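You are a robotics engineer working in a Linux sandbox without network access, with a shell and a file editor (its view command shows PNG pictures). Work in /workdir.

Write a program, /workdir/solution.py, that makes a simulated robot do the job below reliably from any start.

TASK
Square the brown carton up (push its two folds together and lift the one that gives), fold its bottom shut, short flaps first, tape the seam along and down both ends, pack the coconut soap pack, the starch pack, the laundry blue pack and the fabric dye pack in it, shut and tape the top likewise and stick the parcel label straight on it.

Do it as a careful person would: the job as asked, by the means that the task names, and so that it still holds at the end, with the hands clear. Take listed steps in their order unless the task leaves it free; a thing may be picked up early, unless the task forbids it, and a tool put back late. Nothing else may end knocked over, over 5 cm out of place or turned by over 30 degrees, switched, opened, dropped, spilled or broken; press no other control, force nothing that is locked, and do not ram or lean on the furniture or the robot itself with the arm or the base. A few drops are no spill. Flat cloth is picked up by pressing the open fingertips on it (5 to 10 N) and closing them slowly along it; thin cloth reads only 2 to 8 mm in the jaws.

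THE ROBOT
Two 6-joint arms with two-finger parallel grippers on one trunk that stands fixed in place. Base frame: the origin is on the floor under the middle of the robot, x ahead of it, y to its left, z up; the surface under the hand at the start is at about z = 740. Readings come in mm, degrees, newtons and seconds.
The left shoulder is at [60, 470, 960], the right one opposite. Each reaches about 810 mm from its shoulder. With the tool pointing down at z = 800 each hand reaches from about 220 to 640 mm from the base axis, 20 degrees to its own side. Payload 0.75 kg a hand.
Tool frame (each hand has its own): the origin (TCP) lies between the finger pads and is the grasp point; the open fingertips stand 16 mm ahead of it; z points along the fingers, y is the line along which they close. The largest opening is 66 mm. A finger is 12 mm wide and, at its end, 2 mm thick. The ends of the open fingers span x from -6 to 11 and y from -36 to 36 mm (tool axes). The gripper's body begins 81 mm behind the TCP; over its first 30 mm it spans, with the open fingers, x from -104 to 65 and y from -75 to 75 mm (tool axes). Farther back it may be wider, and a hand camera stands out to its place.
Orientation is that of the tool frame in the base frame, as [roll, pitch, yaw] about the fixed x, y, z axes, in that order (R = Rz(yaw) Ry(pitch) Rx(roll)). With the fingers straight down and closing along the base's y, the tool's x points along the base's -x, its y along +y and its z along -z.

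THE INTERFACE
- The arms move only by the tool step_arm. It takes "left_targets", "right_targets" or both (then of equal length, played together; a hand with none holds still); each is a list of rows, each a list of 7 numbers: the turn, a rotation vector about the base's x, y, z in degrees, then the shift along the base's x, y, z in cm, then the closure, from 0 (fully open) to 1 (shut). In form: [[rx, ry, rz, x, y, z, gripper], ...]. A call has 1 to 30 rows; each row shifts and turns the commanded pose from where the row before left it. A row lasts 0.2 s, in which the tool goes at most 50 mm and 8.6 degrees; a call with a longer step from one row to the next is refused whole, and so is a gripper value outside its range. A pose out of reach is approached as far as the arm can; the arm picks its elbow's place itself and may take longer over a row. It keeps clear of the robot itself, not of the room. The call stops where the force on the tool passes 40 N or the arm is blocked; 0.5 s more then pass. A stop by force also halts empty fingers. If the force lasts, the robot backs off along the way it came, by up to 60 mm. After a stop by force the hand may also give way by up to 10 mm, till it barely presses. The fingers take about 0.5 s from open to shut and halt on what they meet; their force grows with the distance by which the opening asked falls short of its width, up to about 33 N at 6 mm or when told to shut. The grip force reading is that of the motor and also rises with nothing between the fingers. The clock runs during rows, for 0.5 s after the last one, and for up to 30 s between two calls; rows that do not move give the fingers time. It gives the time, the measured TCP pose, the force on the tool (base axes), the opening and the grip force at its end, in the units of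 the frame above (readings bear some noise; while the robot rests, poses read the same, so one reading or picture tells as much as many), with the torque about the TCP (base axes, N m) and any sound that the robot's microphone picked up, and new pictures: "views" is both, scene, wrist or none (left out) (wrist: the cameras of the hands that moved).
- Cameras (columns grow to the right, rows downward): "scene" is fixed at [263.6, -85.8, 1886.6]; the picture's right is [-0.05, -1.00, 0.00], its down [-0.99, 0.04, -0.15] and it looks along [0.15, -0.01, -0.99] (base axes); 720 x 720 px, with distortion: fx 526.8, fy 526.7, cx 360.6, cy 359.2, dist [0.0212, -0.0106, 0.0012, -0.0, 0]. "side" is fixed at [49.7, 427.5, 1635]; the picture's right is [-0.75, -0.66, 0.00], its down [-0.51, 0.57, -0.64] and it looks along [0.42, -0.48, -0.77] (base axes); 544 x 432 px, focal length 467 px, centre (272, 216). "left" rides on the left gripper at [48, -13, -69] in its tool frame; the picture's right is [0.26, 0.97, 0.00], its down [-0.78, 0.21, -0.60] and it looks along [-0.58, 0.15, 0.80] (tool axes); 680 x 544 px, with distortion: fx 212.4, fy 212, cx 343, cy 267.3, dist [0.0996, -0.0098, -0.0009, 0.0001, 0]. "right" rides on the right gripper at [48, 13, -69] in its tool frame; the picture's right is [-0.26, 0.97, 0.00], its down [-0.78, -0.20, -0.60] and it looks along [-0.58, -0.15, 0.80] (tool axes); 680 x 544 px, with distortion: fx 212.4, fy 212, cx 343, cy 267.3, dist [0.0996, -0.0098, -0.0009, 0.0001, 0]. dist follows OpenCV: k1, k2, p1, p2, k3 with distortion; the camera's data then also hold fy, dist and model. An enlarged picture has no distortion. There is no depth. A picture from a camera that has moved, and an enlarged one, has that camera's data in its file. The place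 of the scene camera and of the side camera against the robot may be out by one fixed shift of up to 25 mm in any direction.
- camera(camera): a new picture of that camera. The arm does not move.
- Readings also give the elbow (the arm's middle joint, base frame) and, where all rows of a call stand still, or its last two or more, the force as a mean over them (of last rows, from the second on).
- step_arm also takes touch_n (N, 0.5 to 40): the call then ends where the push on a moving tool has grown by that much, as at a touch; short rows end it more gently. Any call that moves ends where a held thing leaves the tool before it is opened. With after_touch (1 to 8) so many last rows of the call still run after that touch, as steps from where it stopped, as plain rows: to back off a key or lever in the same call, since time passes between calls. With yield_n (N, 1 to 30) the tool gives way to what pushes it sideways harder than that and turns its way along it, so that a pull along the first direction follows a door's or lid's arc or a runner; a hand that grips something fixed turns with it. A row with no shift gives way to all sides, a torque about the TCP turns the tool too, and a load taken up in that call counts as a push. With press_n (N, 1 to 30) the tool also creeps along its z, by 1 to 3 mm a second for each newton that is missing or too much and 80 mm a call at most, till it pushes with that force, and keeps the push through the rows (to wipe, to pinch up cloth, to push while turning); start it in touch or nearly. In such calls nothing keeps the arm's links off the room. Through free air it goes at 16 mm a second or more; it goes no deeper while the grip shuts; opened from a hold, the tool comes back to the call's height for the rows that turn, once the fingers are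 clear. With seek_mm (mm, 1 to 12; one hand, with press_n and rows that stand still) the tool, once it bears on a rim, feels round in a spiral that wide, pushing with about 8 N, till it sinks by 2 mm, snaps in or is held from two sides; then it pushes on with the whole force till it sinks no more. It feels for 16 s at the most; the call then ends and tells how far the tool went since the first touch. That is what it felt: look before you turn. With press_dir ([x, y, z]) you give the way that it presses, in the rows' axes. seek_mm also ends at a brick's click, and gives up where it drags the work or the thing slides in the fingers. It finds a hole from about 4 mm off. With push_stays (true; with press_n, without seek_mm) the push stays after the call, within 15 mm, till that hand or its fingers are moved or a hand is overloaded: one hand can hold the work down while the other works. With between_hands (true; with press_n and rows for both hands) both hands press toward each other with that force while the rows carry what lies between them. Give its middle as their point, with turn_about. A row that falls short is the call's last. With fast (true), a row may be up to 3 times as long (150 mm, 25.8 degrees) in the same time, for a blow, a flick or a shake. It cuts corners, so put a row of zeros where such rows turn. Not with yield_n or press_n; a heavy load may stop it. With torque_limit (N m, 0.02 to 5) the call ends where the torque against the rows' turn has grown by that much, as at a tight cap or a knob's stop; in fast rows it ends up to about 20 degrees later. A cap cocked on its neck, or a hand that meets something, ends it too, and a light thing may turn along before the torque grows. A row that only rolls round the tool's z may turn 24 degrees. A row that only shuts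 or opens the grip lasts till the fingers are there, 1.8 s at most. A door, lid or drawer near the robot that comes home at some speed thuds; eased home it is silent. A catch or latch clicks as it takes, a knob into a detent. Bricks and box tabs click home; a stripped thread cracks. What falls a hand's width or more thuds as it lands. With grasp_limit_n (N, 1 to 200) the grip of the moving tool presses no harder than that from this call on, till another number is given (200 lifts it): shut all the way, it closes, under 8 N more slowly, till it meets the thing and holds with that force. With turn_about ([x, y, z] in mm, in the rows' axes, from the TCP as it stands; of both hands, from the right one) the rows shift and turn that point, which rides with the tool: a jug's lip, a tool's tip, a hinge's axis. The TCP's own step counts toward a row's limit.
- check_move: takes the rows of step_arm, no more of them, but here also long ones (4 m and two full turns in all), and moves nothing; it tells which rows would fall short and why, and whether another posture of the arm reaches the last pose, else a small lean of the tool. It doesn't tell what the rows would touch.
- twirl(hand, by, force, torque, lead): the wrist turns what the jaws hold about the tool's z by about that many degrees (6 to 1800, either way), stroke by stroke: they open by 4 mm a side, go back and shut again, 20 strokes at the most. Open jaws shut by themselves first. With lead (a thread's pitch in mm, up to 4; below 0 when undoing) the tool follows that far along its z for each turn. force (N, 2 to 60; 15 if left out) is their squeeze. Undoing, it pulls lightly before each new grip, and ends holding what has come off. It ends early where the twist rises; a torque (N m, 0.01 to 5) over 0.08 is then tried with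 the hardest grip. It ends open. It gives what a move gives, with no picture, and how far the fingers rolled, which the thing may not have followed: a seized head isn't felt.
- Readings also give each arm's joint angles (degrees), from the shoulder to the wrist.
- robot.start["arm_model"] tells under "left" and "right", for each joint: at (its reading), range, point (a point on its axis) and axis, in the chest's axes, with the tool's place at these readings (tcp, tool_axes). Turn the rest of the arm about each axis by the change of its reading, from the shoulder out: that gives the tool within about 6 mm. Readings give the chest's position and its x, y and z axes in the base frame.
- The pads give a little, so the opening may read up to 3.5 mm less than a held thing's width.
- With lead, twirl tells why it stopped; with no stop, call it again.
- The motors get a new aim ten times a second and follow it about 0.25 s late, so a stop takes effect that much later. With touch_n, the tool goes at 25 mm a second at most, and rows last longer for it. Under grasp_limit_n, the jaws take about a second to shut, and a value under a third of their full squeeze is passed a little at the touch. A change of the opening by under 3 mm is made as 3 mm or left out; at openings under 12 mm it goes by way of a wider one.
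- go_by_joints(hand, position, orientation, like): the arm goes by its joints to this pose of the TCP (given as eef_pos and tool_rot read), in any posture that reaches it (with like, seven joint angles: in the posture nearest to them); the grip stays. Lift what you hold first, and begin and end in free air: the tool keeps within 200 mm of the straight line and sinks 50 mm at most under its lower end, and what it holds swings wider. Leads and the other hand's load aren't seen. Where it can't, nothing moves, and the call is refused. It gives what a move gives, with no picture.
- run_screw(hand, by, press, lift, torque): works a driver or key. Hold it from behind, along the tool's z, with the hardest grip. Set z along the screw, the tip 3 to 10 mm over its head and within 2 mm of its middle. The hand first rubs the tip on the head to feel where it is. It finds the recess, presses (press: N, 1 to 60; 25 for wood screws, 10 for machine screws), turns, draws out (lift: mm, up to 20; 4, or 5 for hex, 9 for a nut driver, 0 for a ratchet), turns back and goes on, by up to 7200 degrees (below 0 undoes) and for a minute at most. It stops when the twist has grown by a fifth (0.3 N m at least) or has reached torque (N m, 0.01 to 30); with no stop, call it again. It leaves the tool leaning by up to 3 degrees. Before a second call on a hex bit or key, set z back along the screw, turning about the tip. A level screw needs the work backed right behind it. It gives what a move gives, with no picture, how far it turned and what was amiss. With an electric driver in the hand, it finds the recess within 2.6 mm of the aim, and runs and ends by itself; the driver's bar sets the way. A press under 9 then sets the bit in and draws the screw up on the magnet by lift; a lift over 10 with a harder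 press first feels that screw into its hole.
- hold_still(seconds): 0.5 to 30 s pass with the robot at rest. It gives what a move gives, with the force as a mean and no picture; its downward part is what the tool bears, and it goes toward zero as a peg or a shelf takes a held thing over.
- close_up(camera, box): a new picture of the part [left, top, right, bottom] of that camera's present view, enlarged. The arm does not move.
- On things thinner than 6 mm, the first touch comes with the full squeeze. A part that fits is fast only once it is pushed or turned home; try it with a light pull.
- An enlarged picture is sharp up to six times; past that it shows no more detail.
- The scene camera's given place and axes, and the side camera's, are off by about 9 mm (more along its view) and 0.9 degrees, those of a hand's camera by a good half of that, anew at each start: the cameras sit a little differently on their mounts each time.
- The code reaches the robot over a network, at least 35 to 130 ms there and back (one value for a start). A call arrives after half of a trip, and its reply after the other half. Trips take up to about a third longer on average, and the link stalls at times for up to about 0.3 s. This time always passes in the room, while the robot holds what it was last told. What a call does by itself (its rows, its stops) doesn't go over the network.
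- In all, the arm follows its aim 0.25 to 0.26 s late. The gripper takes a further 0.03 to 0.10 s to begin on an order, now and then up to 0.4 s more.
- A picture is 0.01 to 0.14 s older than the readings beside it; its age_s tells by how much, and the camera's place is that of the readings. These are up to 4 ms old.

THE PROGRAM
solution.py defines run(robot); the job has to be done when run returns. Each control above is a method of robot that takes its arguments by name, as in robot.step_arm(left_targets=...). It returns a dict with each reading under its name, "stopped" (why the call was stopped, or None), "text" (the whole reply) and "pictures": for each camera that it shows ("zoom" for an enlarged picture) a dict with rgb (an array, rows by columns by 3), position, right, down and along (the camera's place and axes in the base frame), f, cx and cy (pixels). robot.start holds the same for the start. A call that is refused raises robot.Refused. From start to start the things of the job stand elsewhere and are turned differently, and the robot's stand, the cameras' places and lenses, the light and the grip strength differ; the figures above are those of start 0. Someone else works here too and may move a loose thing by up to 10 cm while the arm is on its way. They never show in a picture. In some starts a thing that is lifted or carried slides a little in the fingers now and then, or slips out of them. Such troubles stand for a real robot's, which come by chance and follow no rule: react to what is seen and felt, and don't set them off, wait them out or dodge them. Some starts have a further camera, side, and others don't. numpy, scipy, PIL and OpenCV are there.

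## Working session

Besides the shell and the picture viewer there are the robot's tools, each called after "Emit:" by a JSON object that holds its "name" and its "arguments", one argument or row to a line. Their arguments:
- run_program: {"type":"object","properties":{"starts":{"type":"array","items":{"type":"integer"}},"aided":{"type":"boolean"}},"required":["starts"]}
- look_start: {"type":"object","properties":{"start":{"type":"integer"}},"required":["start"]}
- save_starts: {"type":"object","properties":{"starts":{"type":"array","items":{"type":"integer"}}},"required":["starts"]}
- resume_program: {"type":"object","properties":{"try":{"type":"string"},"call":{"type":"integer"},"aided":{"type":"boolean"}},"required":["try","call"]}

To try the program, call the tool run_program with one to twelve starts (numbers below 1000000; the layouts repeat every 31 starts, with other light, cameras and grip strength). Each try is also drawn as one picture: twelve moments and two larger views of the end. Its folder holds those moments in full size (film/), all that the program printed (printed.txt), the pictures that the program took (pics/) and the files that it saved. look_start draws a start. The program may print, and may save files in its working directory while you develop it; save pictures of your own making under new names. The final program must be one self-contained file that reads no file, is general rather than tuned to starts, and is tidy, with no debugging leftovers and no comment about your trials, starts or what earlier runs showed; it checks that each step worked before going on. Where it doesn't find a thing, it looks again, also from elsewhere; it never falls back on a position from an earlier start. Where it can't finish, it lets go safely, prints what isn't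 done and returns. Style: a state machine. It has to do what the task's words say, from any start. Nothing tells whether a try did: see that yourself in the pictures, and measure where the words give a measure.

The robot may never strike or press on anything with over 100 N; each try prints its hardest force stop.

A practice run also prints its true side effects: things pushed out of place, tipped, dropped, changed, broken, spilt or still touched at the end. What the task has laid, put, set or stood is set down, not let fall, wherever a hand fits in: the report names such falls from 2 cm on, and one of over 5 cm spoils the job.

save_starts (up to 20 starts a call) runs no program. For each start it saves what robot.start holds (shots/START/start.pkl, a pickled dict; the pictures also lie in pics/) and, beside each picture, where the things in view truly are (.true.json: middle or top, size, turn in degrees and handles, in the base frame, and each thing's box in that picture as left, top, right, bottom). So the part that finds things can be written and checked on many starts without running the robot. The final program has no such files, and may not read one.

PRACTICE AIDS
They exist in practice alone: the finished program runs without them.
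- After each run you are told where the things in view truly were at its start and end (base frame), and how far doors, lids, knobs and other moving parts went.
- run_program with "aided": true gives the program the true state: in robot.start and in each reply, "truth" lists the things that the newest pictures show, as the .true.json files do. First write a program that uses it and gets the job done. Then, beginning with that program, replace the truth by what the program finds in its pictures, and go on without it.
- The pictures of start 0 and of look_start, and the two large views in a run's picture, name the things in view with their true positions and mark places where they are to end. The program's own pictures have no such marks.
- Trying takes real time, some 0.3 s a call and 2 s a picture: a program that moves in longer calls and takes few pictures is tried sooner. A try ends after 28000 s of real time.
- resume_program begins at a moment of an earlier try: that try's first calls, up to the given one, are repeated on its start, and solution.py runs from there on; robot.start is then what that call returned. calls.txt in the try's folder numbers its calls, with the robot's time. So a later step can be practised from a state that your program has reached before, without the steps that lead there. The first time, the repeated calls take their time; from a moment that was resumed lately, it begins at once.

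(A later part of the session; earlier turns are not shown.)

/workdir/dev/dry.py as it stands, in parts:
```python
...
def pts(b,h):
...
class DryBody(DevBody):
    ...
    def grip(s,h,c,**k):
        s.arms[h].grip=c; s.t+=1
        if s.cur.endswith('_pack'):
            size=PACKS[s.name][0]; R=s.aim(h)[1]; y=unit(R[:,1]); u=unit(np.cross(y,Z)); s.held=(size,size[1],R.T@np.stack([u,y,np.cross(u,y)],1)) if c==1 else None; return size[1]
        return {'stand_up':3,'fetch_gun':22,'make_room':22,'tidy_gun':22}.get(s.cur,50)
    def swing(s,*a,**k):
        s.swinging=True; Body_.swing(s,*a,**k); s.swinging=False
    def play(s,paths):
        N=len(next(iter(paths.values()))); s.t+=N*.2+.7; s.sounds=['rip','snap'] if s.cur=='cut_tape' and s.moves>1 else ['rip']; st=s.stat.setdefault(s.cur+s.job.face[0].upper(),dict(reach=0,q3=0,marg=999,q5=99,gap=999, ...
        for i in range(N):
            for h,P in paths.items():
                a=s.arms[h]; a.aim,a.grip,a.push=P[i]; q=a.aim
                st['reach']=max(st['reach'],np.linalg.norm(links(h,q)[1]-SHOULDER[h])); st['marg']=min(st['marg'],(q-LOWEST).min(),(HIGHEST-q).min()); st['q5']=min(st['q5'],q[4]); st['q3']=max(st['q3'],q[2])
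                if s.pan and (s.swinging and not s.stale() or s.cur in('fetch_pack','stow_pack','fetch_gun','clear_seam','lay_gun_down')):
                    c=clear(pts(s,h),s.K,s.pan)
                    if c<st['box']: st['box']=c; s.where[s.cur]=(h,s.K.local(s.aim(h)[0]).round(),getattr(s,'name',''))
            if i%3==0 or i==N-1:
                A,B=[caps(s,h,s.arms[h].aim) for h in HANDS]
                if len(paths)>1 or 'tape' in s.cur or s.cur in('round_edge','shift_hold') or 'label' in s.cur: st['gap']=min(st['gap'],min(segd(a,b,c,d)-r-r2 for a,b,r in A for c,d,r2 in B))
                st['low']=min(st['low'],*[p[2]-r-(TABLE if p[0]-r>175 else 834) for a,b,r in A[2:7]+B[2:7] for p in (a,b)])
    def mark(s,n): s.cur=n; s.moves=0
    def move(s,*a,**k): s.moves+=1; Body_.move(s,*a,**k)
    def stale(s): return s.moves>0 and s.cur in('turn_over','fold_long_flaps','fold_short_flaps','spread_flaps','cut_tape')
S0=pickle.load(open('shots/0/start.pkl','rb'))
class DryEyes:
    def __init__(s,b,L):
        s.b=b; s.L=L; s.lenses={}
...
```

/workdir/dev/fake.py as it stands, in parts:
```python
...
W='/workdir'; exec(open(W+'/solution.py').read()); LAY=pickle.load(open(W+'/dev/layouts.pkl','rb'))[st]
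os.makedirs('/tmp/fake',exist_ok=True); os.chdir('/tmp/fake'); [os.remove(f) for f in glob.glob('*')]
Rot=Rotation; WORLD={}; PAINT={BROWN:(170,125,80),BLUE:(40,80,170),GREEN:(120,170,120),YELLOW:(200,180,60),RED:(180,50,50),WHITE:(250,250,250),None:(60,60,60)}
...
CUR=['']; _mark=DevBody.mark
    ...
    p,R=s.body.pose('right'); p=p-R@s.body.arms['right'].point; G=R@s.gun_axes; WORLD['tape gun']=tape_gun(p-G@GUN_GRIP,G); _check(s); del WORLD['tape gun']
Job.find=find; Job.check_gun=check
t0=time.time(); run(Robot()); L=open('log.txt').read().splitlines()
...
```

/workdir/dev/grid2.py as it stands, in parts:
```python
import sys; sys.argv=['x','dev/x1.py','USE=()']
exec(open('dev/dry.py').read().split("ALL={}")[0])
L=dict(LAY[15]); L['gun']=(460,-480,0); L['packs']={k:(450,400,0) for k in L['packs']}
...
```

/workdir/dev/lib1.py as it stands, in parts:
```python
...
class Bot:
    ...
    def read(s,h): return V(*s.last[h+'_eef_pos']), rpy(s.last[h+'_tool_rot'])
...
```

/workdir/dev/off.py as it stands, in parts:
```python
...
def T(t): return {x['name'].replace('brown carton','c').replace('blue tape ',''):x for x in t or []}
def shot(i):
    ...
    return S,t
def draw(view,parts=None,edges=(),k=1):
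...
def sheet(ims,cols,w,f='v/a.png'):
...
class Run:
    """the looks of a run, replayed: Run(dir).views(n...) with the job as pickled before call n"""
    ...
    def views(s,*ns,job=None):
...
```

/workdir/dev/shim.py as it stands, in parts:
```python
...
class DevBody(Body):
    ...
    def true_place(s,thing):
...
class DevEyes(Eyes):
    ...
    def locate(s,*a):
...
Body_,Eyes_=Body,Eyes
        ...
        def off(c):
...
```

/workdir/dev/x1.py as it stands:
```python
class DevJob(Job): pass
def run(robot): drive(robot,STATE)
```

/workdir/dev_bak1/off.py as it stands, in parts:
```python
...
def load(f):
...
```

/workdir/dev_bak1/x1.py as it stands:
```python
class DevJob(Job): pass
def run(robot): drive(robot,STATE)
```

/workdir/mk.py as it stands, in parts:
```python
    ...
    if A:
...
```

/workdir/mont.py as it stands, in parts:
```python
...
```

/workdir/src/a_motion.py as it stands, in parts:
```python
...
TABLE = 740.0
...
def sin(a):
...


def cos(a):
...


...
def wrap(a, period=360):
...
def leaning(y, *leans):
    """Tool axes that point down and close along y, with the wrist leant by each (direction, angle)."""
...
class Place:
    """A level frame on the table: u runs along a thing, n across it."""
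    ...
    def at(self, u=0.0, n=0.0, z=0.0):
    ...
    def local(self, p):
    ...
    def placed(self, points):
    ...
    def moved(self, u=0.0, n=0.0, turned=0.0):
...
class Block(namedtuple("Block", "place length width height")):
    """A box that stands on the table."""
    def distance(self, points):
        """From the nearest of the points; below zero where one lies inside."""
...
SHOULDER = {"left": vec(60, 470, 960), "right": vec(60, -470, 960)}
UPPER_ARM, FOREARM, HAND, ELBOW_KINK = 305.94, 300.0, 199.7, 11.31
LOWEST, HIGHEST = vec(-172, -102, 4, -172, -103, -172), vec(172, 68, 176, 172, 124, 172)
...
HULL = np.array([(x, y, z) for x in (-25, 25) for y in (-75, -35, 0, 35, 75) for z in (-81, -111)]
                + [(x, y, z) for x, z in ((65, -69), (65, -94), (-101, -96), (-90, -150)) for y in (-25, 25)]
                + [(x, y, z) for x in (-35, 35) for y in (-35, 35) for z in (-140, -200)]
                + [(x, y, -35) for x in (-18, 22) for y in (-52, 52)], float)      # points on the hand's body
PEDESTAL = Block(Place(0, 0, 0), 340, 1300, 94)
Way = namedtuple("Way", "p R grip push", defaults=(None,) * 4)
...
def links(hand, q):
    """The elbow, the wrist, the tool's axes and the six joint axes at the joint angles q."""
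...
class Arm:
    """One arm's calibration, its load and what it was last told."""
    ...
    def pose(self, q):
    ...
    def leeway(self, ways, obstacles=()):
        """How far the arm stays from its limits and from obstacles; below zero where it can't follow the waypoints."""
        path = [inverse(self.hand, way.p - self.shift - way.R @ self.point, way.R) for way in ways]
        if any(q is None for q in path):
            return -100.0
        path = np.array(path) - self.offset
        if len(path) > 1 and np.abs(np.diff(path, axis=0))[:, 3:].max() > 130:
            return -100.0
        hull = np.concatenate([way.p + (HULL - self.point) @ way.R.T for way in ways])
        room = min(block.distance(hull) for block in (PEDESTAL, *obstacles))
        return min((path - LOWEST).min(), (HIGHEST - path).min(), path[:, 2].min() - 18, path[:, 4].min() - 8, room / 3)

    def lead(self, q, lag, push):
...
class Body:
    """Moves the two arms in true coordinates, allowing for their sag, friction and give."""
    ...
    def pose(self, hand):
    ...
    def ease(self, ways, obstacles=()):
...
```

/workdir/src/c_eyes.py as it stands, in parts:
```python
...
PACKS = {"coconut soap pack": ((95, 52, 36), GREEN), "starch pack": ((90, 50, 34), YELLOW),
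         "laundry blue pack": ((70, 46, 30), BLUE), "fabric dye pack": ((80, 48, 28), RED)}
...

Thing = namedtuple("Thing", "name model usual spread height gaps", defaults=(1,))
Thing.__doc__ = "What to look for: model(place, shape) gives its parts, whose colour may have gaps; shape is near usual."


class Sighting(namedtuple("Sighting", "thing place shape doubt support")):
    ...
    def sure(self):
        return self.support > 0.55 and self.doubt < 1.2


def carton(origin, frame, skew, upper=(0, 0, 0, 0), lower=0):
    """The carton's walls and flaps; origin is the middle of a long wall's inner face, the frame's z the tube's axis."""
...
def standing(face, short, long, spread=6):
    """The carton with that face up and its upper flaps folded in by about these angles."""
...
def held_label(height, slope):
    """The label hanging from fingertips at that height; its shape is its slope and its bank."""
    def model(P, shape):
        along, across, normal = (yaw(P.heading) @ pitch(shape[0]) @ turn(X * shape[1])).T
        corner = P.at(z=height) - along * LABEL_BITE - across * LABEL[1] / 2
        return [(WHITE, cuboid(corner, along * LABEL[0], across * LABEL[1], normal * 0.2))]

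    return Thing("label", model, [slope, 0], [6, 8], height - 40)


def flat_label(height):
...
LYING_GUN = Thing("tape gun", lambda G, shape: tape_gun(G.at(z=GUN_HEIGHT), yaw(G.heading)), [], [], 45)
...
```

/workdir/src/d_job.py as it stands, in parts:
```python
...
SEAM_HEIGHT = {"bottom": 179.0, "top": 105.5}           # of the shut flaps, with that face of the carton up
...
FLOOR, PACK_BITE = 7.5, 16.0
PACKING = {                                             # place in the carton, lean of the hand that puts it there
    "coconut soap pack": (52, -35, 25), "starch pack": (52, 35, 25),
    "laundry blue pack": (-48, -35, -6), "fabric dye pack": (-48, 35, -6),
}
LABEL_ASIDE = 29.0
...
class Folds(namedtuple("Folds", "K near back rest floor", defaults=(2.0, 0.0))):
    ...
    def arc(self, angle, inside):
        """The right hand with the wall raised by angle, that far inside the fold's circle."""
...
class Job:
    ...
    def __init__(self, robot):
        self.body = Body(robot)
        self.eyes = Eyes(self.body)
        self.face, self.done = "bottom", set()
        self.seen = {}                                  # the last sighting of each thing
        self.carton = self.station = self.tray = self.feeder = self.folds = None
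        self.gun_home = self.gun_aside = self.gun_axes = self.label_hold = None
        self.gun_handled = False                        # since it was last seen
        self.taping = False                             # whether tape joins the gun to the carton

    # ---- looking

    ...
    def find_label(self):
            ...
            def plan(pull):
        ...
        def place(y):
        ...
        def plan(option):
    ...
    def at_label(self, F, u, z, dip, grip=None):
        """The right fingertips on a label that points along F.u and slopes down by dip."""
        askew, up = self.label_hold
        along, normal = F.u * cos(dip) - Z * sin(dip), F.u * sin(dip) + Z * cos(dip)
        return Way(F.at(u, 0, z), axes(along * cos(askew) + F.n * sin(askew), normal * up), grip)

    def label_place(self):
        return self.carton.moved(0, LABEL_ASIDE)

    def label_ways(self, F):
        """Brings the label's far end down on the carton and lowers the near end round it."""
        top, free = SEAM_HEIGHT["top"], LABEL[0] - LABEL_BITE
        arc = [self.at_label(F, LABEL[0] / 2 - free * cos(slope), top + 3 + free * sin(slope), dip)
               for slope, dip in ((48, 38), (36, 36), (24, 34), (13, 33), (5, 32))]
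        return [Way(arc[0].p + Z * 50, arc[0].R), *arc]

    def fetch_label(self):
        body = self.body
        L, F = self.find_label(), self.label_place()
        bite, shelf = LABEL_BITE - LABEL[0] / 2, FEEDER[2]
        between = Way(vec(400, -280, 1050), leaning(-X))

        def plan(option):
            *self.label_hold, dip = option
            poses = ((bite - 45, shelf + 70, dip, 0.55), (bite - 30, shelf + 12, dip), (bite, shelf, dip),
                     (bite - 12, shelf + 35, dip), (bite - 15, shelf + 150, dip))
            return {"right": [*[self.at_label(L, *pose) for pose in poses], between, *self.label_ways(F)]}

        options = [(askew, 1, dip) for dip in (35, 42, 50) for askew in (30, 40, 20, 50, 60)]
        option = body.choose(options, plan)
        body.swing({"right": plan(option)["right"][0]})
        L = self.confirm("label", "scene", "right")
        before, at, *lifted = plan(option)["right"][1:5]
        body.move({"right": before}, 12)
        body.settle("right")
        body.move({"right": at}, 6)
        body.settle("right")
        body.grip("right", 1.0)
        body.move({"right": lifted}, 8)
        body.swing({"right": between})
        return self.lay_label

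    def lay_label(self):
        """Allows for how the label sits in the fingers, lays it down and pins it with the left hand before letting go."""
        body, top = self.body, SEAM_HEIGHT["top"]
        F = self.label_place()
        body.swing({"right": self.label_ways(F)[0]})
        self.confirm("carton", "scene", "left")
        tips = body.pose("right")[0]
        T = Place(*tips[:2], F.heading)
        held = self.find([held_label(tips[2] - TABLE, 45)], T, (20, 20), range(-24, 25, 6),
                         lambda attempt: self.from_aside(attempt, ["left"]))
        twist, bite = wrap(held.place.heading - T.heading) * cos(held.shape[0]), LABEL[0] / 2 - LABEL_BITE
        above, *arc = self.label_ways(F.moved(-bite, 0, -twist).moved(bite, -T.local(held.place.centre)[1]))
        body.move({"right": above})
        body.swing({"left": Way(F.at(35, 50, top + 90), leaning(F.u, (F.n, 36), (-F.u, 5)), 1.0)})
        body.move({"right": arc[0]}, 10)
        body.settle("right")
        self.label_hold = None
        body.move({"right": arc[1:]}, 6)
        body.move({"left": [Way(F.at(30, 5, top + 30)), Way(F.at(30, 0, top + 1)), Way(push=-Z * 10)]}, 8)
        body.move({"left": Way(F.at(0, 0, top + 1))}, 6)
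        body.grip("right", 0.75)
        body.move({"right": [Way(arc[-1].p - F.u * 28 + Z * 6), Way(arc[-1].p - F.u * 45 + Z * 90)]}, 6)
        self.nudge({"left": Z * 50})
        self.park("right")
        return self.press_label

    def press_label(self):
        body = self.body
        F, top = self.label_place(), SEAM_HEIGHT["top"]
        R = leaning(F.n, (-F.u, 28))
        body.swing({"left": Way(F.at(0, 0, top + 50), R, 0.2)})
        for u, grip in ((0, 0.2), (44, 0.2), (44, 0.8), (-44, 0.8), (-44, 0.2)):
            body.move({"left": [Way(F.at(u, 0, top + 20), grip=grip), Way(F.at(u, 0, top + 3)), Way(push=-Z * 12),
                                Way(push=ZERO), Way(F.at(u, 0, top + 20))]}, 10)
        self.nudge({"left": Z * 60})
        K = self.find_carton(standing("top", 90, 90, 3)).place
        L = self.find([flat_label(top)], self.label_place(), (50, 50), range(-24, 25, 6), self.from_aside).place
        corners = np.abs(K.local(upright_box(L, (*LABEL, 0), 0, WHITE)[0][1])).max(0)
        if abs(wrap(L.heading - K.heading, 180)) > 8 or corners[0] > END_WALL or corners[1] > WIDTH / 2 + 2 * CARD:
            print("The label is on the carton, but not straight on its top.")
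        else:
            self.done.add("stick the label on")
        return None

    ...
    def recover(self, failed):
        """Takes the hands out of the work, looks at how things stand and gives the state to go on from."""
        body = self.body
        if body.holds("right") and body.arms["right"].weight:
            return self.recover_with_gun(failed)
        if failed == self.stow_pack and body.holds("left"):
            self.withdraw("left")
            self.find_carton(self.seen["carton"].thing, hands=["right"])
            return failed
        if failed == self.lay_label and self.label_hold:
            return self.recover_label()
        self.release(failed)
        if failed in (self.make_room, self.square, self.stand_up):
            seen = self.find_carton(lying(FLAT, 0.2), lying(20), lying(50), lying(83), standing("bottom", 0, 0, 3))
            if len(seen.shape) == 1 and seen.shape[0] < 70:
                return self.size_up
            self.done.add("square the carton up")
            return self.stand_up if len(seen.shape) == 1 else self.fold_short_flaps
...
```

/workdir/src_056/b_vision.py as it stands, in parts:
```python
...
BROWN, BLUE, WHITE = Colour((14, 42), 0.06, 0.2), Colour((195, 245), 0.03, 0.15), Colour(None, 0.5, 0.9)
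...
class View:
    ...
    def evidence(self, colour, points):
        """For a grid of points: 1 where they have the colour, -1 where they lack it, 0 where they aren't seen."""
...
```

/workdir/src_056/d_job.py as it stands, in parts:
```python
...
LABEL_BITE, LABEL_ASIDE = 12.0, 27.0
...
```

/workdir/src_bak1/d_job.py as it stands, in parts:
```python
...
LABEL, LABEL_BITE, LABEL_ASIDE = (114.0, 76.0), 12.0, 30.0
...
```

```bash
cd /workdir && python3 - <<'E'
exec(open('dev/off.py').read())
C=pickle.load(open('runs/060_start6/checks.pkl','rb'))
R_=[]
for q,t in C:
    e,w,R,_=links('right',q); p=w+R[:,2]*HAND
    H=p+HULL@R.T
    rad=np.linalg.norm((H-SHOULDER['right'])[:,:2],axis=1)
    R_.append((('meet' in t),q[2],rad.min(),PEDESTAL.distance(H)))
A=np.array(R_)
for q3 in (152,155,158,160,163,166,170):
  for r in (0,90,100,110):
    m=(A[:,1]<q3)&(A[:,3]>9)&(A[:,2]>r); print((q3,r,int(m.sum()),int(A[m,0].sum())),end=' ')
  print()
E
```

```text
(152, 0, 236, 0) (152, 90, 235, 0) (152, 100, 231, 0) (152, 110, 225, 0) 
(155, 0, 276, 0) (155, 90, 268, 0) (155, 100, 262, 0) (155, 110, 252, 0) 
(158, 0, 297, 1) (158, 90, 283, 1) (158, 100, 276, 0) (158, 110, 266, 0) 
(160, 0, 318, 1) (160, 90, 301, 1) (160, 100, 292, 0) (160, 110, 280, 0) 
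(163, 0, 345, 4) (163, 90, 316, 1) (163, 100, 304, 0) (163, 110, 287, 0) 
(166, 0, 363, 6) (166, 90, 327, 1) (166, 100, 308, 0) (166, 110, 288, 0) 
(170, 0, 386, 12) (170, 90, 330, 1) (170, 100, 309, 0) (170, 110, 288, 0) 
```

```bash
cd /workdir && python3 - <<'E'
s=open('src/a_motion.py').read()
s=s.replace("""        return min((path - LOWEST).min(), (HIGHEST - path).min(), path[:, 2].min() - 18, path[:, 4].min() - 8, room / 3)
""","""        elbow = min(path[:, 2].min() - 18, 160 - path[:, 2].max())
        return min((path - LOWEST).min(), (HIGHEST - path).min(), elbow, path[:, 4].min() - 8, room / 3)
""")
open('src/a_motion.py','w').write(s)
s=open('src/d_job.py').read()
s=s.replace("for askew in (30, 40, 20, 50, 60)]","for askew in (30, 40, 20, 50, 60, 70)]")
open('src/d_job.py','w').write(s)
s=open('dev/dry.py').read()
s=s.replace("    def mark(s,n): s.cur=n; s.moves=0\n","""    def mark(s,n): s.cur=n; s.moves=0
    def choose(s,options,plan,enough=6,obstacles=()):
        o=Body_.choose(s,options,plan,enough,obstacles)
        if not isinstance(o,Way): s.where['o_'+s.cur]=(o,round(s.ease(plan(o),obstacles)))
        return o
""")
open('dev/dry.py','w').write(s)
E
python3 dev/dry.py dev/x1.py "SHOW='(job.folds.near,job.folds.back,(job.gun_aside.centre-job.gun_home.centre)[:2].round().astype(int).tolist(),b.where[\"o_fetch_label\"],b.where[\"o_fetch_gun\"])'" > /tmp/dry.txt 2>&1; head -c 3000 /tmp/dry.txt; grep label /tmp/dry.txt | tail -3
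```

```text
0 (0, 0, [0, 0], ((40, 1, 35), 9), (-1, 2)) | 1 (0, 0, [0, 0], ((30, 1, 35), 14), (4, 2)) | 2 (-30, 0, [0, 0], ((40, 1, 35), 9), (0, 17)) | 3 (-30, 0, [0, -35], ((30, 1, 35), 14), (0, 9)) | 4 (-35, 10, [0, 0], ((40, 1, 35), 6), (0, 11)) | 5 (-30, 0, [0, 0], ((30, 1, 35), 14), (0, 12)) | 6 (0, 0, [0, 0], ((60, 1, 50), -3), (0, 15)) | 7 (-30, 0, [0, -35], ((30, 1, 35), 13), (0, 8)) | 8 (-30, 0, [0, -50], ((60, 1, 35), 10), (0, 14)) | 9 (-30, 0, [0, -30], ((50, 1, 35), 9), (0, 21)) | 10 (-30, 0, [0, 0], ((50, 1, 35), 6), (0, 16)) | 11 (-35, 10, [0, 0], ((30, 1, 35), 14), (-5, 2)) | 12 (30, 0, [0, 0], ((30, 1, 35), 14), (-7, 2)) | 13 (0, 0, [0, 0], ((50, 1, 35), 7), (0, 9)) | 14 (-35, 10, [0, 0], ((60, 1, 35), 8), (0, 19)) | 15 (-35, 10, [0, 0], ((30, 1, 35), 7), (0, 4)) | 16 (0, 0, [0, 0], ((30, 1, 50), 4), (-5, 2)) | 17 (30, 0, [-70, -5], ((30, 1, 35), 11), (0, 9)) | 18 (30, 0, [0, 0], ((30, 1, 35), 13), (0, 16)) | 19 (0, 0, [0, 0], ((30, 1, 35), 14), (0, 2)) | 20 (0, 0, [0, 0], ((40, 1, 35), 11), (0, 22)) | 21 (0, 0, [0, 0], ((60, 1, 35), 8), (0, 10)) | 22 (0, 0, [0, 0], ((50, 1, 35), 9), (0, 16)) | 23 (0, 0, [-15, -45], ((30, 1, 35), 9), (0, 15)) | 24 (0, 0, [0, 0], ((30, 1, 35), 14), (-9, 2)) | 25 (-30, 0, [0, 0], ((60, 1, 50), 3), (0, 22)) | 26 (30, 0, [0, 0], ((50, 1, 35), 7), (-2, 2)) | 27 (-35, 10, [0, 0], ((40, 1, 35), 9), (0, 15)) | 28 (0, 0, [0, 0], ((30, 1, 35), 13), (-2, 2)) | 29 (-35, 10, [0, 0], ((40, 1, 35), 6), (0, 11)) | 30 (-30, 0, [0, 0], ((60, 1, 35), 10), (0, 15)) | t 815.8000000000002 pics 157
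calibrateB reach 597(12) q3 140(19) marg 12(23) q5 22(5) gap 671(0) low 82(30) 
surveyB reach 525(0) q3 109(0) marg 35(0) q5 80(0) low 303(0) 
size_upB reach 473(0) q3 111(0) marg 38(0) q5 80(0) gap 551(0) low 303(0) 
squareB reach 599(18) q3 150(25) marg 10(1) q5 14(25) gap 213(2) low 49(15) 
stand_upB reach 570(7) q3 132(11) marg 7(11) q5 21(11) gap 441(28) low 11(22) 
fold_short_flapsB reach 592(9) q3 124(9) marg 24(9) q5 41(14) gap -4(9) low 164(9) box 3(9) ('right', array([111.,  37., 197.]), 'fabric dye pack')
fold_long_flapsB reach 603(14) q3 124(9) marg 14(14) q5 31(9) gap 23(14) low 210(9) box 37(1) 
fetch_gunB reach 538(30) q3 145(17) marg 2(11) q5 12(17) low 89(6) box 24(25) 
hold_flapsB reach 509(0) q3 106(14) marg 38(0) q5 30(9) low 199(0) box 41(9) 
start_tapeB reach 581(9) q3 108(17) marg 8(11) q5 43(0) gap 88(1) low 199(0) box -0(1) ('right', array([106., -30., 168.]), 'fabric dye pack')
round_edgeB reach 566(9) q3 86(0) marg 39(9) q5 37(0) gap 38(18) low 199(0) 
shift_holdB reach 495(0) q3 106(9) marg 39(0) q5 26(9) gap 38(18) low 202(14) 
tape_seamB reach 529(9) q3 87(0) marg 50(9) q5 37(0) gap 18(1) low 211(0) 
tape_far_endB reach 575(9) q3 83(0) marg 22(9) q5 45(18) gap 12(9) low 139(9) 
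cut_tapeB reach 555(9) q3 77(0) marg 26(9) q5 58(8) gap 36(0) low 149(8) 
clear_seamB reach 579(9) q3 107(8) marg 29(9) q5 44(0) low 189(18) box -2(14) ('right', array([ 73.,  -0., 149.]), 'fabric dye pack')
lay_gun_downB reach 577(25fetch_labelT reach 495(0) q3 163(6) marg 13(6) q5 31(2) gap 438(0) low 12(16) box 209(18) 
lay_labelT reach 575(0) q3 124(9) marg 16(23) q5 32(14) gap 21(23) low 46(6) box 66(6) 
press_labelT reach 546(0) q3 124(9) marg 24(0) q5 32(9) gap 323(1) low 153(1) box 24(9) 
```

```bash
cd /workdir && python3 - <<'E'
s=open('src/d_job.py').read()
s=s.replace("""    def label_place(self):
        return self.carton.moved(0, LABEL_ASIDE)
""","""    def label_place(self):
        \"\"\"On the left flap, unless the hand holds the label so far from the side that it would meet the carton.\"\"\"
        return self.carton.moved(0, LABEL_ASIDE if self.label_hold[0] <= 40 else -LABEL_ASIDE)
""")
s=s.replace("""        L, F = self.find_label(), self.label_place()
""","""        L = self.find_label()
""")
s=s.replace("""            *self.label_hold, dip = option
            poses = ((bite - 45, shelf + 70, dip, 0.55),""","""            self.label_hold = option
            dip = option[1]
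            poses = ((bite - 32, shelf + 80, dip, 0.55),""")
s=s.replace("between, *self.label_ways(F)]}","between, *self.label_ways(self.label_place())]}")
s=s.replace("options = [(askew, 1, dip) for dip in (35, 42, 50) for askew in (30, 40, 20, 50, 60, 70)]\n        option = body.choose(options, plan)",
 "option = body.choose([(askew, dip) for dip in (35, 42) for askew in (30, 40, 20, 50, 60, 70)], plan, 4)")
s=s.replace("""        askew, up = self.label_hold
""","""        askew = self.label_hold[0]
""")
s=s.replace("F.n * sin(askew), normal * up), grip)","F.n * sin(askew), normal), grip)")
s=s.replace("""        self.label_hold = None
        body.move({"right": arc[1:]}, 6)""","""        self.label_down = True
        body.move({"right": arc[1:]}, 6)""")
s=s.replace("if failed == self.lay_label and self.label_hold:","if failed == self.lay_label and not self.label_down:")
s=s.replace("""        self.taping = False                             # whether tape joins the gun to the carton
""","""        self.taping = False                             # whether tape joins the gun to the carton
        self.label_down = False                         # whether the label has touched the carton
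""")
open('src/d_job.py','w').write(s)
s=open('dev/dry.py').read()
s=s.replace("s.cur in('fetch_pack','stow_pack','fetch_gun','clear_seam','lay_gun_down')):","s.cur in('fetch_pack','stow_pack','fetch_gun','clear_seam','lay_gun_down')):")
s=s.replace("            if i%3==0 or i==N-1:\n","""            if 'label' in s.cur and 'right' in paths:
                P=pts(s,'right')[8:]; st['hand']=min(st.get('hand',999),Block(s.K,227,157,105.5).distance(P)); st['feed']=min(st.get('feed',999),s.job.feeder.distance(P)); st['tab']=min(st.get('tab',999),P[:,2].min()-TABLE)
            if i%3==0 or i==N-1:\n""")
s=s.replace("s.arms[h].grip=c; s.t+=1","s.arms[h].grip=c; s.t+=1")
open('dev/dry.py','w').write(s)
E
python3 dev/dry.py dev/x1.py "SHOW='(b.where[\"o_fetch_label\"],round(b.stat[\"lay_labelT\"][\"hand\"]),round(b.stat[\"lay_labelT\"][\"gap\"]),round(b.stat[\"fetch_labelT\"][\"tab\"]))'" > /tmp/dry.txt 2>&1; head -n 1 /tmp/dry.txt; grep label /tmp/dry.txt | tail -3
```

```text
0 (((30, 35), 8), 6, 24, 55) | 1 (((30, 35), 14), 6, 22, 55) | 2 (((40, 35), 12), 2, 29, 47) | 3 (((30, 35), 14), 6, 22, 55) | 4 (((40, 35), 8), 2, 29, 47) | 5 (((30, 35), 14), 6, 22, 55) | 6 (((60, 42), -3), 2, 28, 35) | 7 (((30, 35), 14), 6, 22, 55) | 8 (((50, 35), 6), -1, 29, 38) | 9 (((40, 35), 4), 2, 29, 47) | 10 (((50, 35), 6), -1, 29, 38) | 11 (((30, 35), 14), 6, 22, 55) | 12 (((30, 35), 14), 6, 22, 55) | 13 (((50, 35), 6), -1, 29, 38) | 14 (((60, 35), 6), 2, 28, 29) | 15 (((30, 35), 9), 6, 22, 55) | 16 (((50, 42), 2), -1, 29, 48) | 17 (((30, 35), 13), 6, 22, 55) | 18 (((30, 35), 14), 6, 22, 55) | 19 (((30, 35), 14), 6, 22, 55) | 20 (((30, 35), 7), 6, 18, 55) | 21 (((50, 35), 5), -1, 29, 38) | 22 (((50, 35), 6), -1, 29, 38) | 23 (((30, 35), 12), 6, 21, 55) | 24 (((30, 35), 14), 6, 22, 55) | 25 (((60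, 42), 3), 2, 28, 35) | 26 (((40, 35), 4), 2, 29, 47) | 27 (((30, 35), 6), 6, 22, 55) | 28 (((30, 35), 13), 6, 22, 55) | 29 (((40, 35), 8), 2, 29, 47) | 30 (((50, 35), 6), -1, 29, 38) | t 816.0 pics 157
fetch_labelT reach 495(0) q3 163(6) marg 13(6) q5 31(2) gap 438(0) low -21(16) box 209(18) hand 253(18) feed 29(6) tab 29(14) 
lay_labelT reach 575(0) q3 124(9) marg 14(20) q5 35(25) gap 18(20) low -9(6) box 74(0) hand -1(10) feed 121(14) tab 68(14) 
press_labelT reach 558(6) q3 124(9) marg 21(6) q5 32(9) gap 273(6) low 153(1) box 24(9) hand 365(9) feed 211(22) tab 284(9) 
```

```bash
cd /workdir && python3 - <<'E'
s=open('src/d_job.py').read()
s=s.replace("""        \"\"\"On the left flap, unless the hand holds the label so far from the side that it would meet the carton.\"\"\"
        return self.carton.moved(0, LABEL_ASIDE if self.label_hold[0] <= 40 else -LABEL_ASIDE)
""","""        \"\"\"Along the seam on the left flap, pointing so that the hand comes from the right.\"\"\"
        return self.carton.moved(0, LABEL_ASIDE, 0 if self.label_hold[0] > 0 else 180)
""")
s=s.replace("[(askew, dip) for dip in (35, 42) for askew in (30, 40, 20, 50, 60, 70)], plan, 4)","[(askew, dip) for dip in (35, 42) for askew in (30, 40, -30, -40, 48, -48)], plan, 4)")
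s=s.replace("""        body.swing({"left": Way(F.at(35, 50, top + 90), leaning(F.u, (F.n, 36), (-F.u, 5)), 1.0)})
""","""        body.swing({"left": Way(F.at(35, 0, top + 90) + K.n * 50, leaning(K.u, (K.n, 36), (-K.u, 5)), 1.0)})
""")
s=s.replace("Way(F.at(30, 5, top + 30)), Way(F.at(30, 0, top + 1))","Way(F.at(30, 0, top + 30) + K.n * 5), Way(F.at(30, 0, top + 1))")
s=s.replace("""        body, top = self.body, SEAM_HEIGHT["top"]
        F = self.label_place()
        body.swing({"right": self.label_ways(F)[0]})""","""        body, K, F, top = self.body, self.carton, self.label_place(), SEAM_HEIGHT["top"]
        body.swing({"right": self.label_ways(F)[0]})""")
s=s.replace("""        F, top = self.label_place(), SEAM_HEIGHT["top"]
        R = leaning(F.n, (-F.u, 28))""","""        F, top = self.carton.moved(0, LABEL_ASIDE), SEAM_HEIGHT["top"]
        R = leaning(F.n, (-F.u, 28))""")
open('src/d_job.py','w').write(s)
E
python3 dev/dry.py dev/x1.py "SHOW='(b.where[\"o_fetch_label\"],round(b.stat[\"lay_labelT\"][\"hand\"]),round(b.stat[\"lay_labelT\"][\"gap\"]),round(b.stat[\"fetch_labelT\"][\"tab\"]))'" > /tmp/dry.txt 2>&1; head -n 3 /tmp/dry.txt | cut -c1-1500; grep label /tmp/dry.txt | tail -3
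```

```text
0 (((30, 35), 8), 6, 24, 55) | 1 (((30, 35), 14), 6, 22, 55) | 2 (((40, 35), 12), 2, 29, 47) | 3 (((30, 35), 14), 6, 22, 55) | 4 (((40, 35), 8), 2, 29, 47) | 5 (((30, 35), 14), 6, 22, 55) | 6 (((-30, 35), 8), 5, 31, 55) | 7 (((30, 35), 14), 6, 22, 55) | 8 (((48, 35), 5), -3, 29, 40) | 9 (((40, 35), 4), 2, 29, 47) | 10 (((-30, 35), 6), 5, 31, 55) | 11 (((30, 35), 14), 6, 22, 55) | 12 (((30, 35), 14), 6, 22, 55) | 13 (((48, 35), 6), -3, 29, 40) | 14 (((-30, 35), 9), 5, 31, 55) | 15 (((30, 35), 9), 6, 22, 55) | 16 (((-48, 35), 2), -5, 30, 40) | 17 (((30, 35), 13), 6, 22, 55) | 18 (((30, 35), 14), 6, 22, 55) | 19 (((30, 35), 14), 6, 22, 55) | 20 (((30, 35), 7), 6, 18, 55) | 21 (((-40, 35), 5), 1, 30, 47) | 22 (((48, 35), 7), -3, 29, 40) | 23 (((30, 35), 12), 6, 21, 55) | 24 (((30, 35), 14), 6, 22, 55) | 25 (((-30, 35), 10), 5, 31, 55) | 26 (((40, 35), 4), 2, 29, 47) | 27 (((30, 35), 6), 6, 22, 55) | 28 (((30, 35), 13), 6, 22, 55) | 29 (((40, 35), 8), 2, 29, 47) | 30 (((-30, 35), 8), 5, 31, 55) | t 809.0000000000001 pics 157
calibrateB reach 597(12) q3 140(19) marg 12(23) q5 22(5) gap 671(0) low 82(30) 
surveyB reach 525(0) q3 109(0) marg 35(0) q5 80(0) low 303(0) 
fetch_labelT reach 495(0) q3 158(16) marg 6(10) q5 31(2) gap 438(0) low 39(8) box 209(18) hand 188(14) feed 36(16) tab 40(8) 
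lay_labelT reach 593(25) q3 124(9) marg 7(25) q5 39(13) gap 18(20) low 65(13) box 74(0) hand -5(16) feed 145(22) tab 78(13) 
press_labelT reach 546(0) q3 124(9) marg 24(0) q5 32(9) gap 323(1) low 153(1) box 24(9) hand 365(9) feed 211(22) tab 284(9) 
```

```bash
cd /workdir && python3 - <<'E'
s=open('src/d_job.py').read()
s=s.replace("""        top, free = SEAM_HEIGHT["top"], LABEL[0] - LABEL_BITE
        arc = [self.at_label(F, LABEL[0] / 2 - free * cos(slope), top + 3 + free * sin(slope), dip)
""","""        top, free, steeper = SEAM_HEIGHT["top"], LABEL[0] - LABEL_BITE, (abs(self.label_hold[0]) - 30) / 3
        arc = [self.at_label(F, LABEL[0] / 2 - free * cos(slope), top + 3 + free * sin(slope), dip + steeper)
""")
open('src/d_job.py','w').write(s)
E
ls runs/056_start10/ | grep -E '^L(3[6-9]|28)' | tr '\n' ' '; grep -n "== " runs/056_start10/log.txt | tail -22 | tr '\n' ' '; grep -E "see#|conf#" runs/056_start10/log.txt | tail -8
```

```text
L281_scene.png L282_left.png L283_right.png L285_scene.png L286_left.png L287_right.png L360_right.png L362_scene.png L363_right.png L365_scene.png L366_right.png L375_scene.png L376_left.png L397_scene.png L398_left.png L399_right.png 68:== start_tape @146 t317 73:== tape_seam @151 t330 80:== cut_tape @155 t345 92:== return_gun @164 t363 99:== turn_over @175 t389 108:== spread_flaps @192 t424 114:== pack @205 t448 125:== pack @226 t487 136:== pack @244 t523 147:== pack @262 t559 158:== fold_short_flaps @283 t597 168:== fold_long_flaps @302 t651 175:== fetch_gun @315 t678 184:== hold_flaps @327 t704 188:== start_tape @332 t714 193:== tape_seam @337 t726 201:== cut_tape @341 t742 214:== return_gun @349 t759 221:== fetch_label @360 t785 228:== lay_label @373 t813 237:== press_label @388 t852 245:== end @399 t878  see#318 tape gu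 [356 -279] -6 s0.94 d0.2 err [-2.3 -1.7] 0.0
 conf#320 tape gu [357 -279] -6 s0.97 d0.2 err [-1.7 -1.2] 0.2
 conf#330 carton [377 -23] -26 [89 49 89 51 88] s0.96 d0.3 err [-2.5 -2.4] -0.2 | bB90 bT52 bW90 fB90 fT52 lB90 lT88 lW90 rB90 rT88 rW90
 see#360 carton [378 -24] -25 [90 85 90 87 89] s0.91 d0.2 err [0.5 -2.5] -0.5 | bT90 bW90 fT91 lT94 lW90 rT95
 see#363 label [416 -423] -0 s1.00 d0.3 err [-3.6 -1.3] -0.3
 conf#366 label [416 -423] -0 s1.00 d0.3 err [-3.8 -1.5] -0.5
 conf#376 carton [376 -25] -25 [89 89 88 83 88] s0.85 d0.5 err [-1.2 -3.8] 0.2 | bB90 bT90 bW90 fB90 fT91 lB90 lT94 lW90 rT95 rW90
 see#399 carton [373 -20] -25 [90 88 90 90 90] s0.90 d0.1 err [-0.1 -1.5] 0.1 | bT90 bW90 fT90 lT92 lW90 rT92
```

```bash
cd /workdir && cat > /tmp/t1.py <<'E'
exec(open('dev/off.py').read())
Arm.load=[]
r=Run('056_start10')
V=r.views(375,376); j=r.j; b=j.body; e=j.eyes
tips=b.pose('right')[0]; F=j.carton.moved(0,29); Tp=Place(*tips[:2],F.heading)
t0=time.time(); g=e.locate(V,[held_label(tips[2]-TABLE,45)],Tp,(20,20),range(-24,25,6)); print(time.time()-t0,Tp.local(g.place.centre),g.place.heading-Tp.heading,g.shape,g.support,g.doubt)
print(b.truth.get('parcel label'))
ims=[draw(v,g.thing.model(g.place,g.shape)) for v in V]
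V=r.views(397,398,399); j=r.j; e=j.eyes
K=e.locate(V,[standing('top',90,90,3)],j.carton,(130,130),range(-48,49,6)).place
g=e.locate(V,[flat_label(105.5)],K.moved(0,29),(50,50),range(-24,25,6)); print(K.local(g.place.centre),g.place.heading-K.heading,g.support,g.doubt, j.body.truth['parcel label'])
ims+=[draw(v,g.thing.model(g.place,g.shape)) for v in V[:2]]
sheet(ims,2,600)
E
python3 /tmp/t1.py
```

```text
0.12359285354614258 [-0.9 -0.8  0. ] -1.5970623574417289 [46.7 -1.6] 0.978021978021978 1.2293604487532277
{'name': 'parcel label', 'centre': [412.0, -6.0, 941.0], 'size': [76.0, 114.0, 0.0], 'yaw': -114.0, 'tilt': 50, 'foot_top_z': [899.0, 983.0], 'n': 376}
[ 1.4 25.9  0. ] -0.238202600660415 1.0 0.2498233464251715 {'name': 'parcel label', 'centre': [387.0, 5.0, 845.0], 'size': [76.0, 114.0, 0.0], 'yaw': -115.0, 'tilt': 0, 'foot_top_z': [844.0, 845.0], 'n': 399}
```

View /workdir/v/a.png

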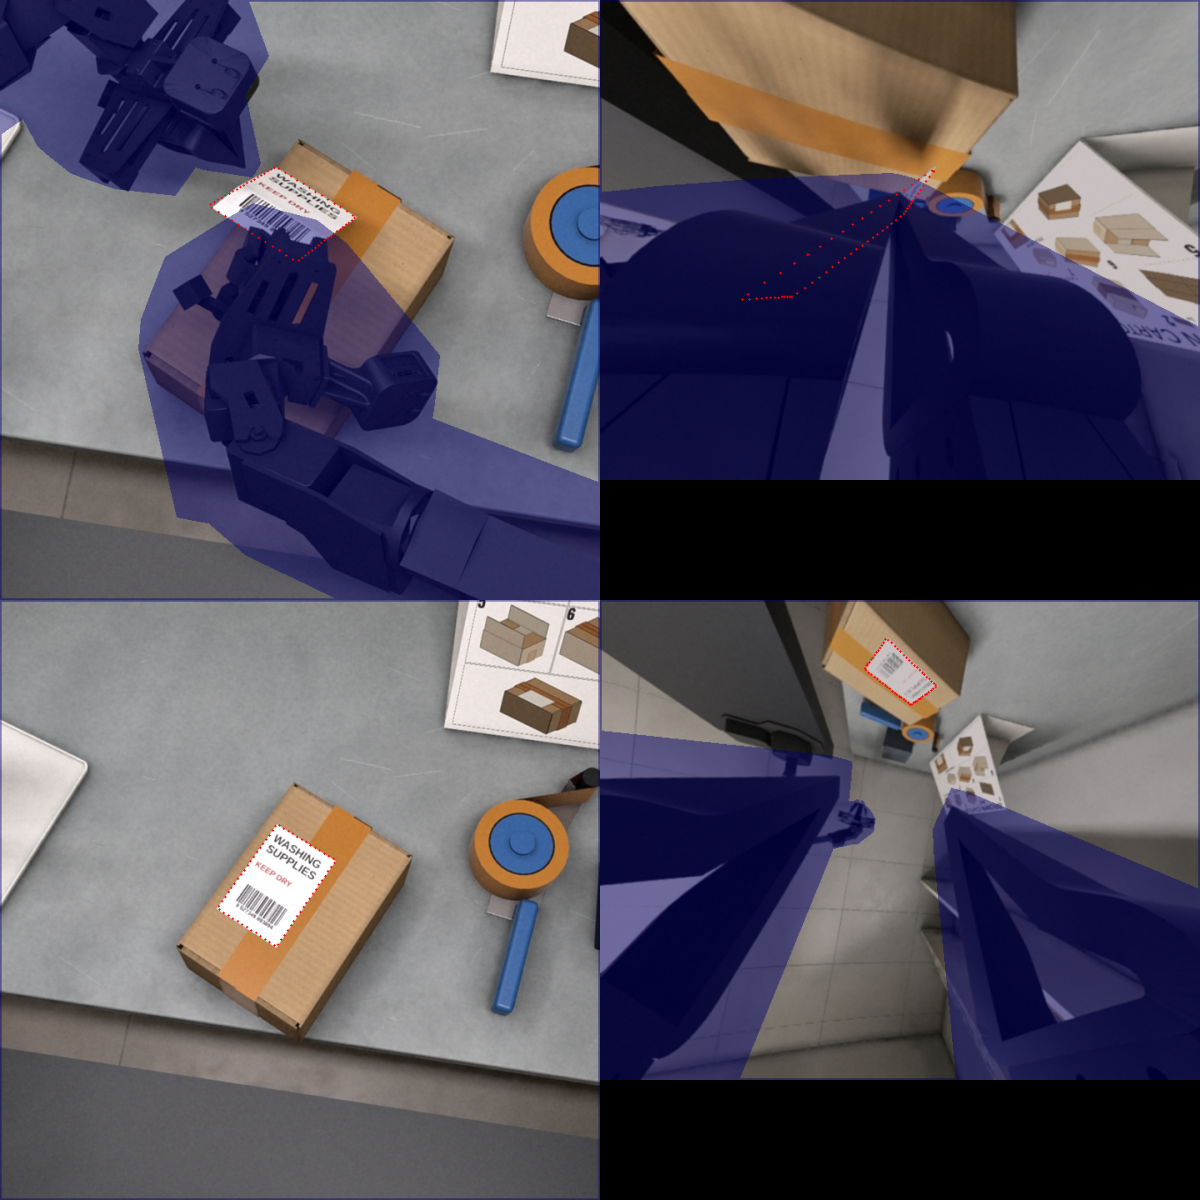

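```bash
cd /workdir && python3 - <<'E'
s=open('src/c_eyes.py').read()
s=s.replace('''Thing = namedtuple("Thing", "name model usual spread height gaps", defaults=(1,))
Thing.__doc__ = "What to look for: model(place, shape) gives its parts, whose colour may have gaps; shape is near usual."
''','''Thing = namedtuple("Thing", "name model usual spread height gaps doubt", defaults=(1, 1.2))
Thing.__doc__ = """What to look for: model(place, shape) gives its parts, and shape lies within about spread of usual.

Its colour shows at about height, with gaps up to that wide; a sighting may leave its place in that much doubt."""
''')
s=s.replace("self.doubt < 1.2","self.doubt < self.thing.doubt")
s=s.replace('Thing("label", model, [slope, 0], [6, 8], height - 40)','Thing("label", model, [slope, 0], [6, 8], height - 40, doubt=2.5)')
open('src/c_eyes.py','w').write(s)
E
cat > /tmp/t2.py <<'E'
exec(open('dev/off.py').read())
Arm.load=[]
ims=[]
for d in ('056_start10','056_start11','056_start9','056_start2','056_start1'):
    try: r=Run(d)
    except Exception as e: continue
    names={k:v[0] for k,v in r.states.items()}
    for n,x in r.L.items():
        st=names[max(k for k in names if k<n)]
        if x[1]=='scene' and st in('pack','spread_flaps') and n+2 in r.L and r.L[n+2][1]=='right' and r.L[n+1][1]=='left':
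            V=r.views(n,n+1,n+2); j=r.j
            K=j.eyes.locate(V,[standing('top',0,-38)],j.carton,(130,130),range(-48,49,6)).place; out=[]
            for name in PACKS:
                (length,width,height),(u,nn,lean)=PACKS[name][0],PACKING[name]
                spots=np.mgrid[-length / 3:length / 3:9j, -width / 3:width / 3:5j, FLOOR + height:200:200].T[0]
                out.append(round(float(V[0].evidence(BROWN,K.moved(u,nn).placed(spots)).mean()),2))
            print(d,n,st,out)
    # gun wide search
    for n,x in r.L.items():
        st=names[max(k for k in names if k<n)]
        if x[1]=='scene' and st in('fetch_gun',) and n+1 in r.L and r.L[n+1][1]=='right' and n+2 not in r.L:
            V=r.views(n,n+1); j=r.j; t0=time.time()
            g=j.eyes.locate(V,[LYING_GUN],Place(380,-330,0),(230,230),range(-180,180,6)); Tr=j.body.true_place(LYING_GUN)
            print(d,n,'gun',Tr.local(g.place.centre)[:2].round(),round(wrap(g.place.heading-Tr.heading)),round(g.support,2),round(g.doubt,1),round(time.time()-t0,1))
E
python3 /tmp/t2.py; ls runs | grep 056
```

```text
056_start10 194 spread_flaps [0.62, 0.49, 0.94, 0.77]
056_start10 203 spread_flaps [0.99, 1.0, 0.92, 0.97]
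056_start10 224 pack [-1.0, 0.98, 0.92, 0.97]
056_start10 242 pack [-1.0, -0.93, 0.93, 0.97]
056_start10 260 pack [-1.0, -0.93, -1.0, 0.98]
056_start10 281 pack [-1.0, -0.89, -1.0, -1.0]
056_start10 129 gun [-2. -2.] 0 0.88 0.2 0.8
056_start10 317 gun [-2. -2.] 0 0.93 0.2 0.9
056_start11 226 spread_flaps [0.0, 0.0, 0.0, 0.31]
056_start11 236 spread_flaps [0.85, 0.92, 0.84, 0.94]
056_start11 259 pack [-1.0, 0.92, 0.84, 0.94]
056_start11 281 pack [-1.0, -1.0, 0.85, 0.95]
056_start11 302 pack [-1.0, -0.99, -1.0, 0.95]
056_start11 323 pack [-1.0, -1.0, -1.0, -1.0]
056_start11 160 gun [-0.  4.] -1 0.85 0.2 1.0
056_start11 358 gun [-0.  2.] -1 0.88 0.2 0.9
056_start2 199 spread_flaps [0.0, 0.42, -0.64, 0.87]
056_start2 210 spread_flaps [0.83, 0.9, 0.81, 0.9]
056_start2 232 pack [-1.0, 0.9, 0.8, 0.88]
056_start2 254 pack [-1.0, -0.99, 0.81, 0.91]
056_start2 275 pack [-1.0, -0.99, -1.0, 0.92]
056_start2 295 pack [-1.0, -0.99, -1.0, -1.0]
056_start2 131 gun [4. 2.] -1 0.96 0.2 0.9
056_start2 329 gun [3. 4.] -2 0.82 0.2 1.0
056_start2 347 gun [4. 5.] -1 0.82 0.2 1.0
056_start2 363 gun [4. 4.] -1 0.84 0.2 1.0
056_start1 136 gun [ 6. -0.] 0 0.94 0.2 0.9
056_start0
056_start1
056_start10
056_start11
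056_start2
056_start3
056_start5
056_start6
056_start7
056_start8
```

```bash
cd /workdir && python3 mk.py dev/x1.py && (python3 dev/fake.py 6 & sleep 1; cp dev/fake.py /tmp/fake2.py; sed -i "s#/tmp/fake'#/tmp/fakeB'#g" /tmp/fake2.py; python3 /tmp/fake2.py 17; wait) 2>&1 | cut -c1-220 | tail -40
```

```text
turn_over: the carton is not between the hands.
turn_over: the carton is not between the hands.
turn_over: the carton is not between the hands.
turn_over: the carton is not between the hands.
TROUBLE turn_over the carton is not between the hands
TROUBLE turn_over the carton is not between the hands
TROUBLE turn_over the carton is not between the hands
TROUBLE turn_over the carton is not between the hands
TROUBLE turn_over the carton is not between the hands
== give_up:turn_over @289 t476
#290 l p[442 43 874] e[2 2 -2] F[0 0 0] g22 r p[329 -122 884] e[-1 -2 8] F[0 0 0] g22
#299 grip r 0.39 -> 22 F0 1.0s
#300 l p[458 69 1027] e[0 2 17] F[0 0 0] g22
#301 r p[329 -152 1021] e[0 -1 11] F[0 0 0] g22
== end @302 t497
UNDONE ['pack the coconut soap pack', 'pack the starch pack', 'pack the laundry blue pack', 'pack the fabric dye pack', 'fold the top shut', 'tape the top', 'stick the label on']
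cpu 15.462477684020996
turn_over: the carton is not between the hands.
turn_over: the carton is not between the hands.
turn_over: the carton is not between the hands.
turn_over: the carton is not between the hands.
TROUBLE turn_over the carton is not between the hands
TROUBLE turn_over the carton is not between the hands
TROUBLE turn_over the carton is not between the hands
TROUBLE turn_over the carton is not between the hands
TROUBLE turn_over the carton is not between the hands
== give_up:turn_over @311 t506
#312 l p[442 42 874] e[2 2 -2] F[0 0 0] g22 r p[329 -123 884] e[-1 -2 8] F[0 0 0] g22
#321 grip r 0.39 -> 22 F0 1.0s
#322 l p[457 68 1027] e[0 2 17] F[0 0 0] g22
#323 r p[329 -152 1021] e[0 -1 11] F[0 0 0] g22
== end @324 t527
UNDONE ['pack the coconut soap pack', 'pack the starch pack', 'pack the laundry blue pack', 'pack the fabric dye pack', 'fold the top shut', 'tape the top', 'stick the label on']
cpu 19.894071102142334
```

```bash
cd /workdir && for s in 10 11 2; do sed -n '/== turn_over/,/== spread/p' runs/056_start$s/log.txt | grep '^#' | sed -n 2,4p | cut -c1-150; done; python3 - <<'E'
s=open('dev/fake.py').read()
s=s.replace("Job.find=find;","_miss=Body.miss\nBody.miss=lambda s,h: _miss(s,h)*(CUR[0]!='turn_over')\nJob.find=find;").replace("os.makedirs('/tmp/fake',exist_ok=True); os.chdir('/tmp/fake')","os.makedirs(f'/tmp/fake{st}',exist_ok=True); os.chdir(f'/tmp/fake{st}')")
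open('dev/fake.py','w').write(s)
E
(python3 dev/fake.py 6 & python3 dev/fake.py 17; wait) 2>&1 | cut -c1-200 | tail -24
```

```text
#183 l p[427 33 832] e[-4 -3 -4] F[14 12 -6] g36 r p[335 -96 838] e[2 0 2] F[-12 -18 6] g0
#185 l p[408 56 941] e[-4 -3 -4] F[24 4 -10] g36 r p[337 -83 945] e[1 0 0] F[-13 -16 4] g0
#186 l p[427 47 841] e[-3 -6 3] F[0 18 4] g36 r p[340 -85 840] e[-1 0 2] F[-6 -10 6] g0
#215 l p[417 34 835] e[-4 -4 -1] F[22 6 -6] g36 r p[328 -99 836] e[1 -1 0] F[-14 -16 2] g0
#217 l p[408 54 942] e[-4 -5 -3] F[24 4 -8] g36 r p[338 -85 945] e[2 -2 0] F[-14 -16 2] g0
#218 l p[426 46 842] e[-4 -6 4] F[-6 20 6] g36 r p[341 -87 839] e[1 -1 1] F[-4 -9 4] g0
#188 l p[419 32 835] e[-4 -4 -1] F[14 8 -6] g36 r p[334 -101 834] e[0 2 -2] F[-14 -16 2] g0
#190 l p[409 56 942] e[-3 -3 -3] F[24 5 -8] g36 r p[335 -80 945] e[-1 3 0] F[-15 -17 1] g0
#191 l p[427 47 838] e[-3 -6 0] F[-8 22 4] g36 r p[340 -84 839] e[0 1 1] F[-4 -9 4] g0

#468 l p[440 -14 884] e[4 -2 19] F[0 0 0] g22
#469 l p[360 25 882] e[0 -5 16] F[0 0 0] g22
#470 l p[360 25 882] e[0 -5 16] F[0 0 0] g22
#471 l p[359 27 942] e[-1 -3 17] F[0 0 0] g22
 see#475 carton [384 -16] -29 [89 89 90 88 90] s0.90 d0.2 
 see#478 label [398 10] 151 s1.00 d0.2 
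== end @478 t831
UNDONE []
cpu 24.42667245864868

#488 l p[440 -15 884] e[3 -2 19] F[0 0 0] g22
#489 l p[360 25 882] e[0 -5 16] F[0 0 0] g22
#490 l p[360 25 882] e[0 -5 16] F[0 0 0] g22
#491 l p[359 26 942] e[-1 -4 17] F[0 0 0] g22
 see#495 carton [385 -17] -29 [89 88 90 90 90] s0.95 d0.2 
 see#498 label [398 9] -29 s1.00 d0.2 
== end @498 t870
UNDONE []
cpu 27.455114126205444
```

```bash
cd /workdir && python3 - <<'E'
exec(open('dev/off.py').read())
import collections
C=collections.Counter()
for i in range(31):
    S,t=shot(i); C.update(k for k in t if not k.startswith('c '))
print(C)
E
ls runs | grep start4; python3 mont.py v/a.png 4 400 shots/{4,9,17,24,30,1,11,25}/pics/*scene.png
```

```text
Counter({'c': 31, 'coconut soap pack': 31, 'starch pack': 31, 'laundry blue pack': 31, 'fabric dye pack': 31, 'parcel label': 31, 'goods tray': 24, 'gun': 9, 'orange t-shirt': 4, 'white wash basket': 2, 'label feeder': 1})
008_start4
010_start4
014_start4
015_start4
033_start4
034_start4
035_start4
```

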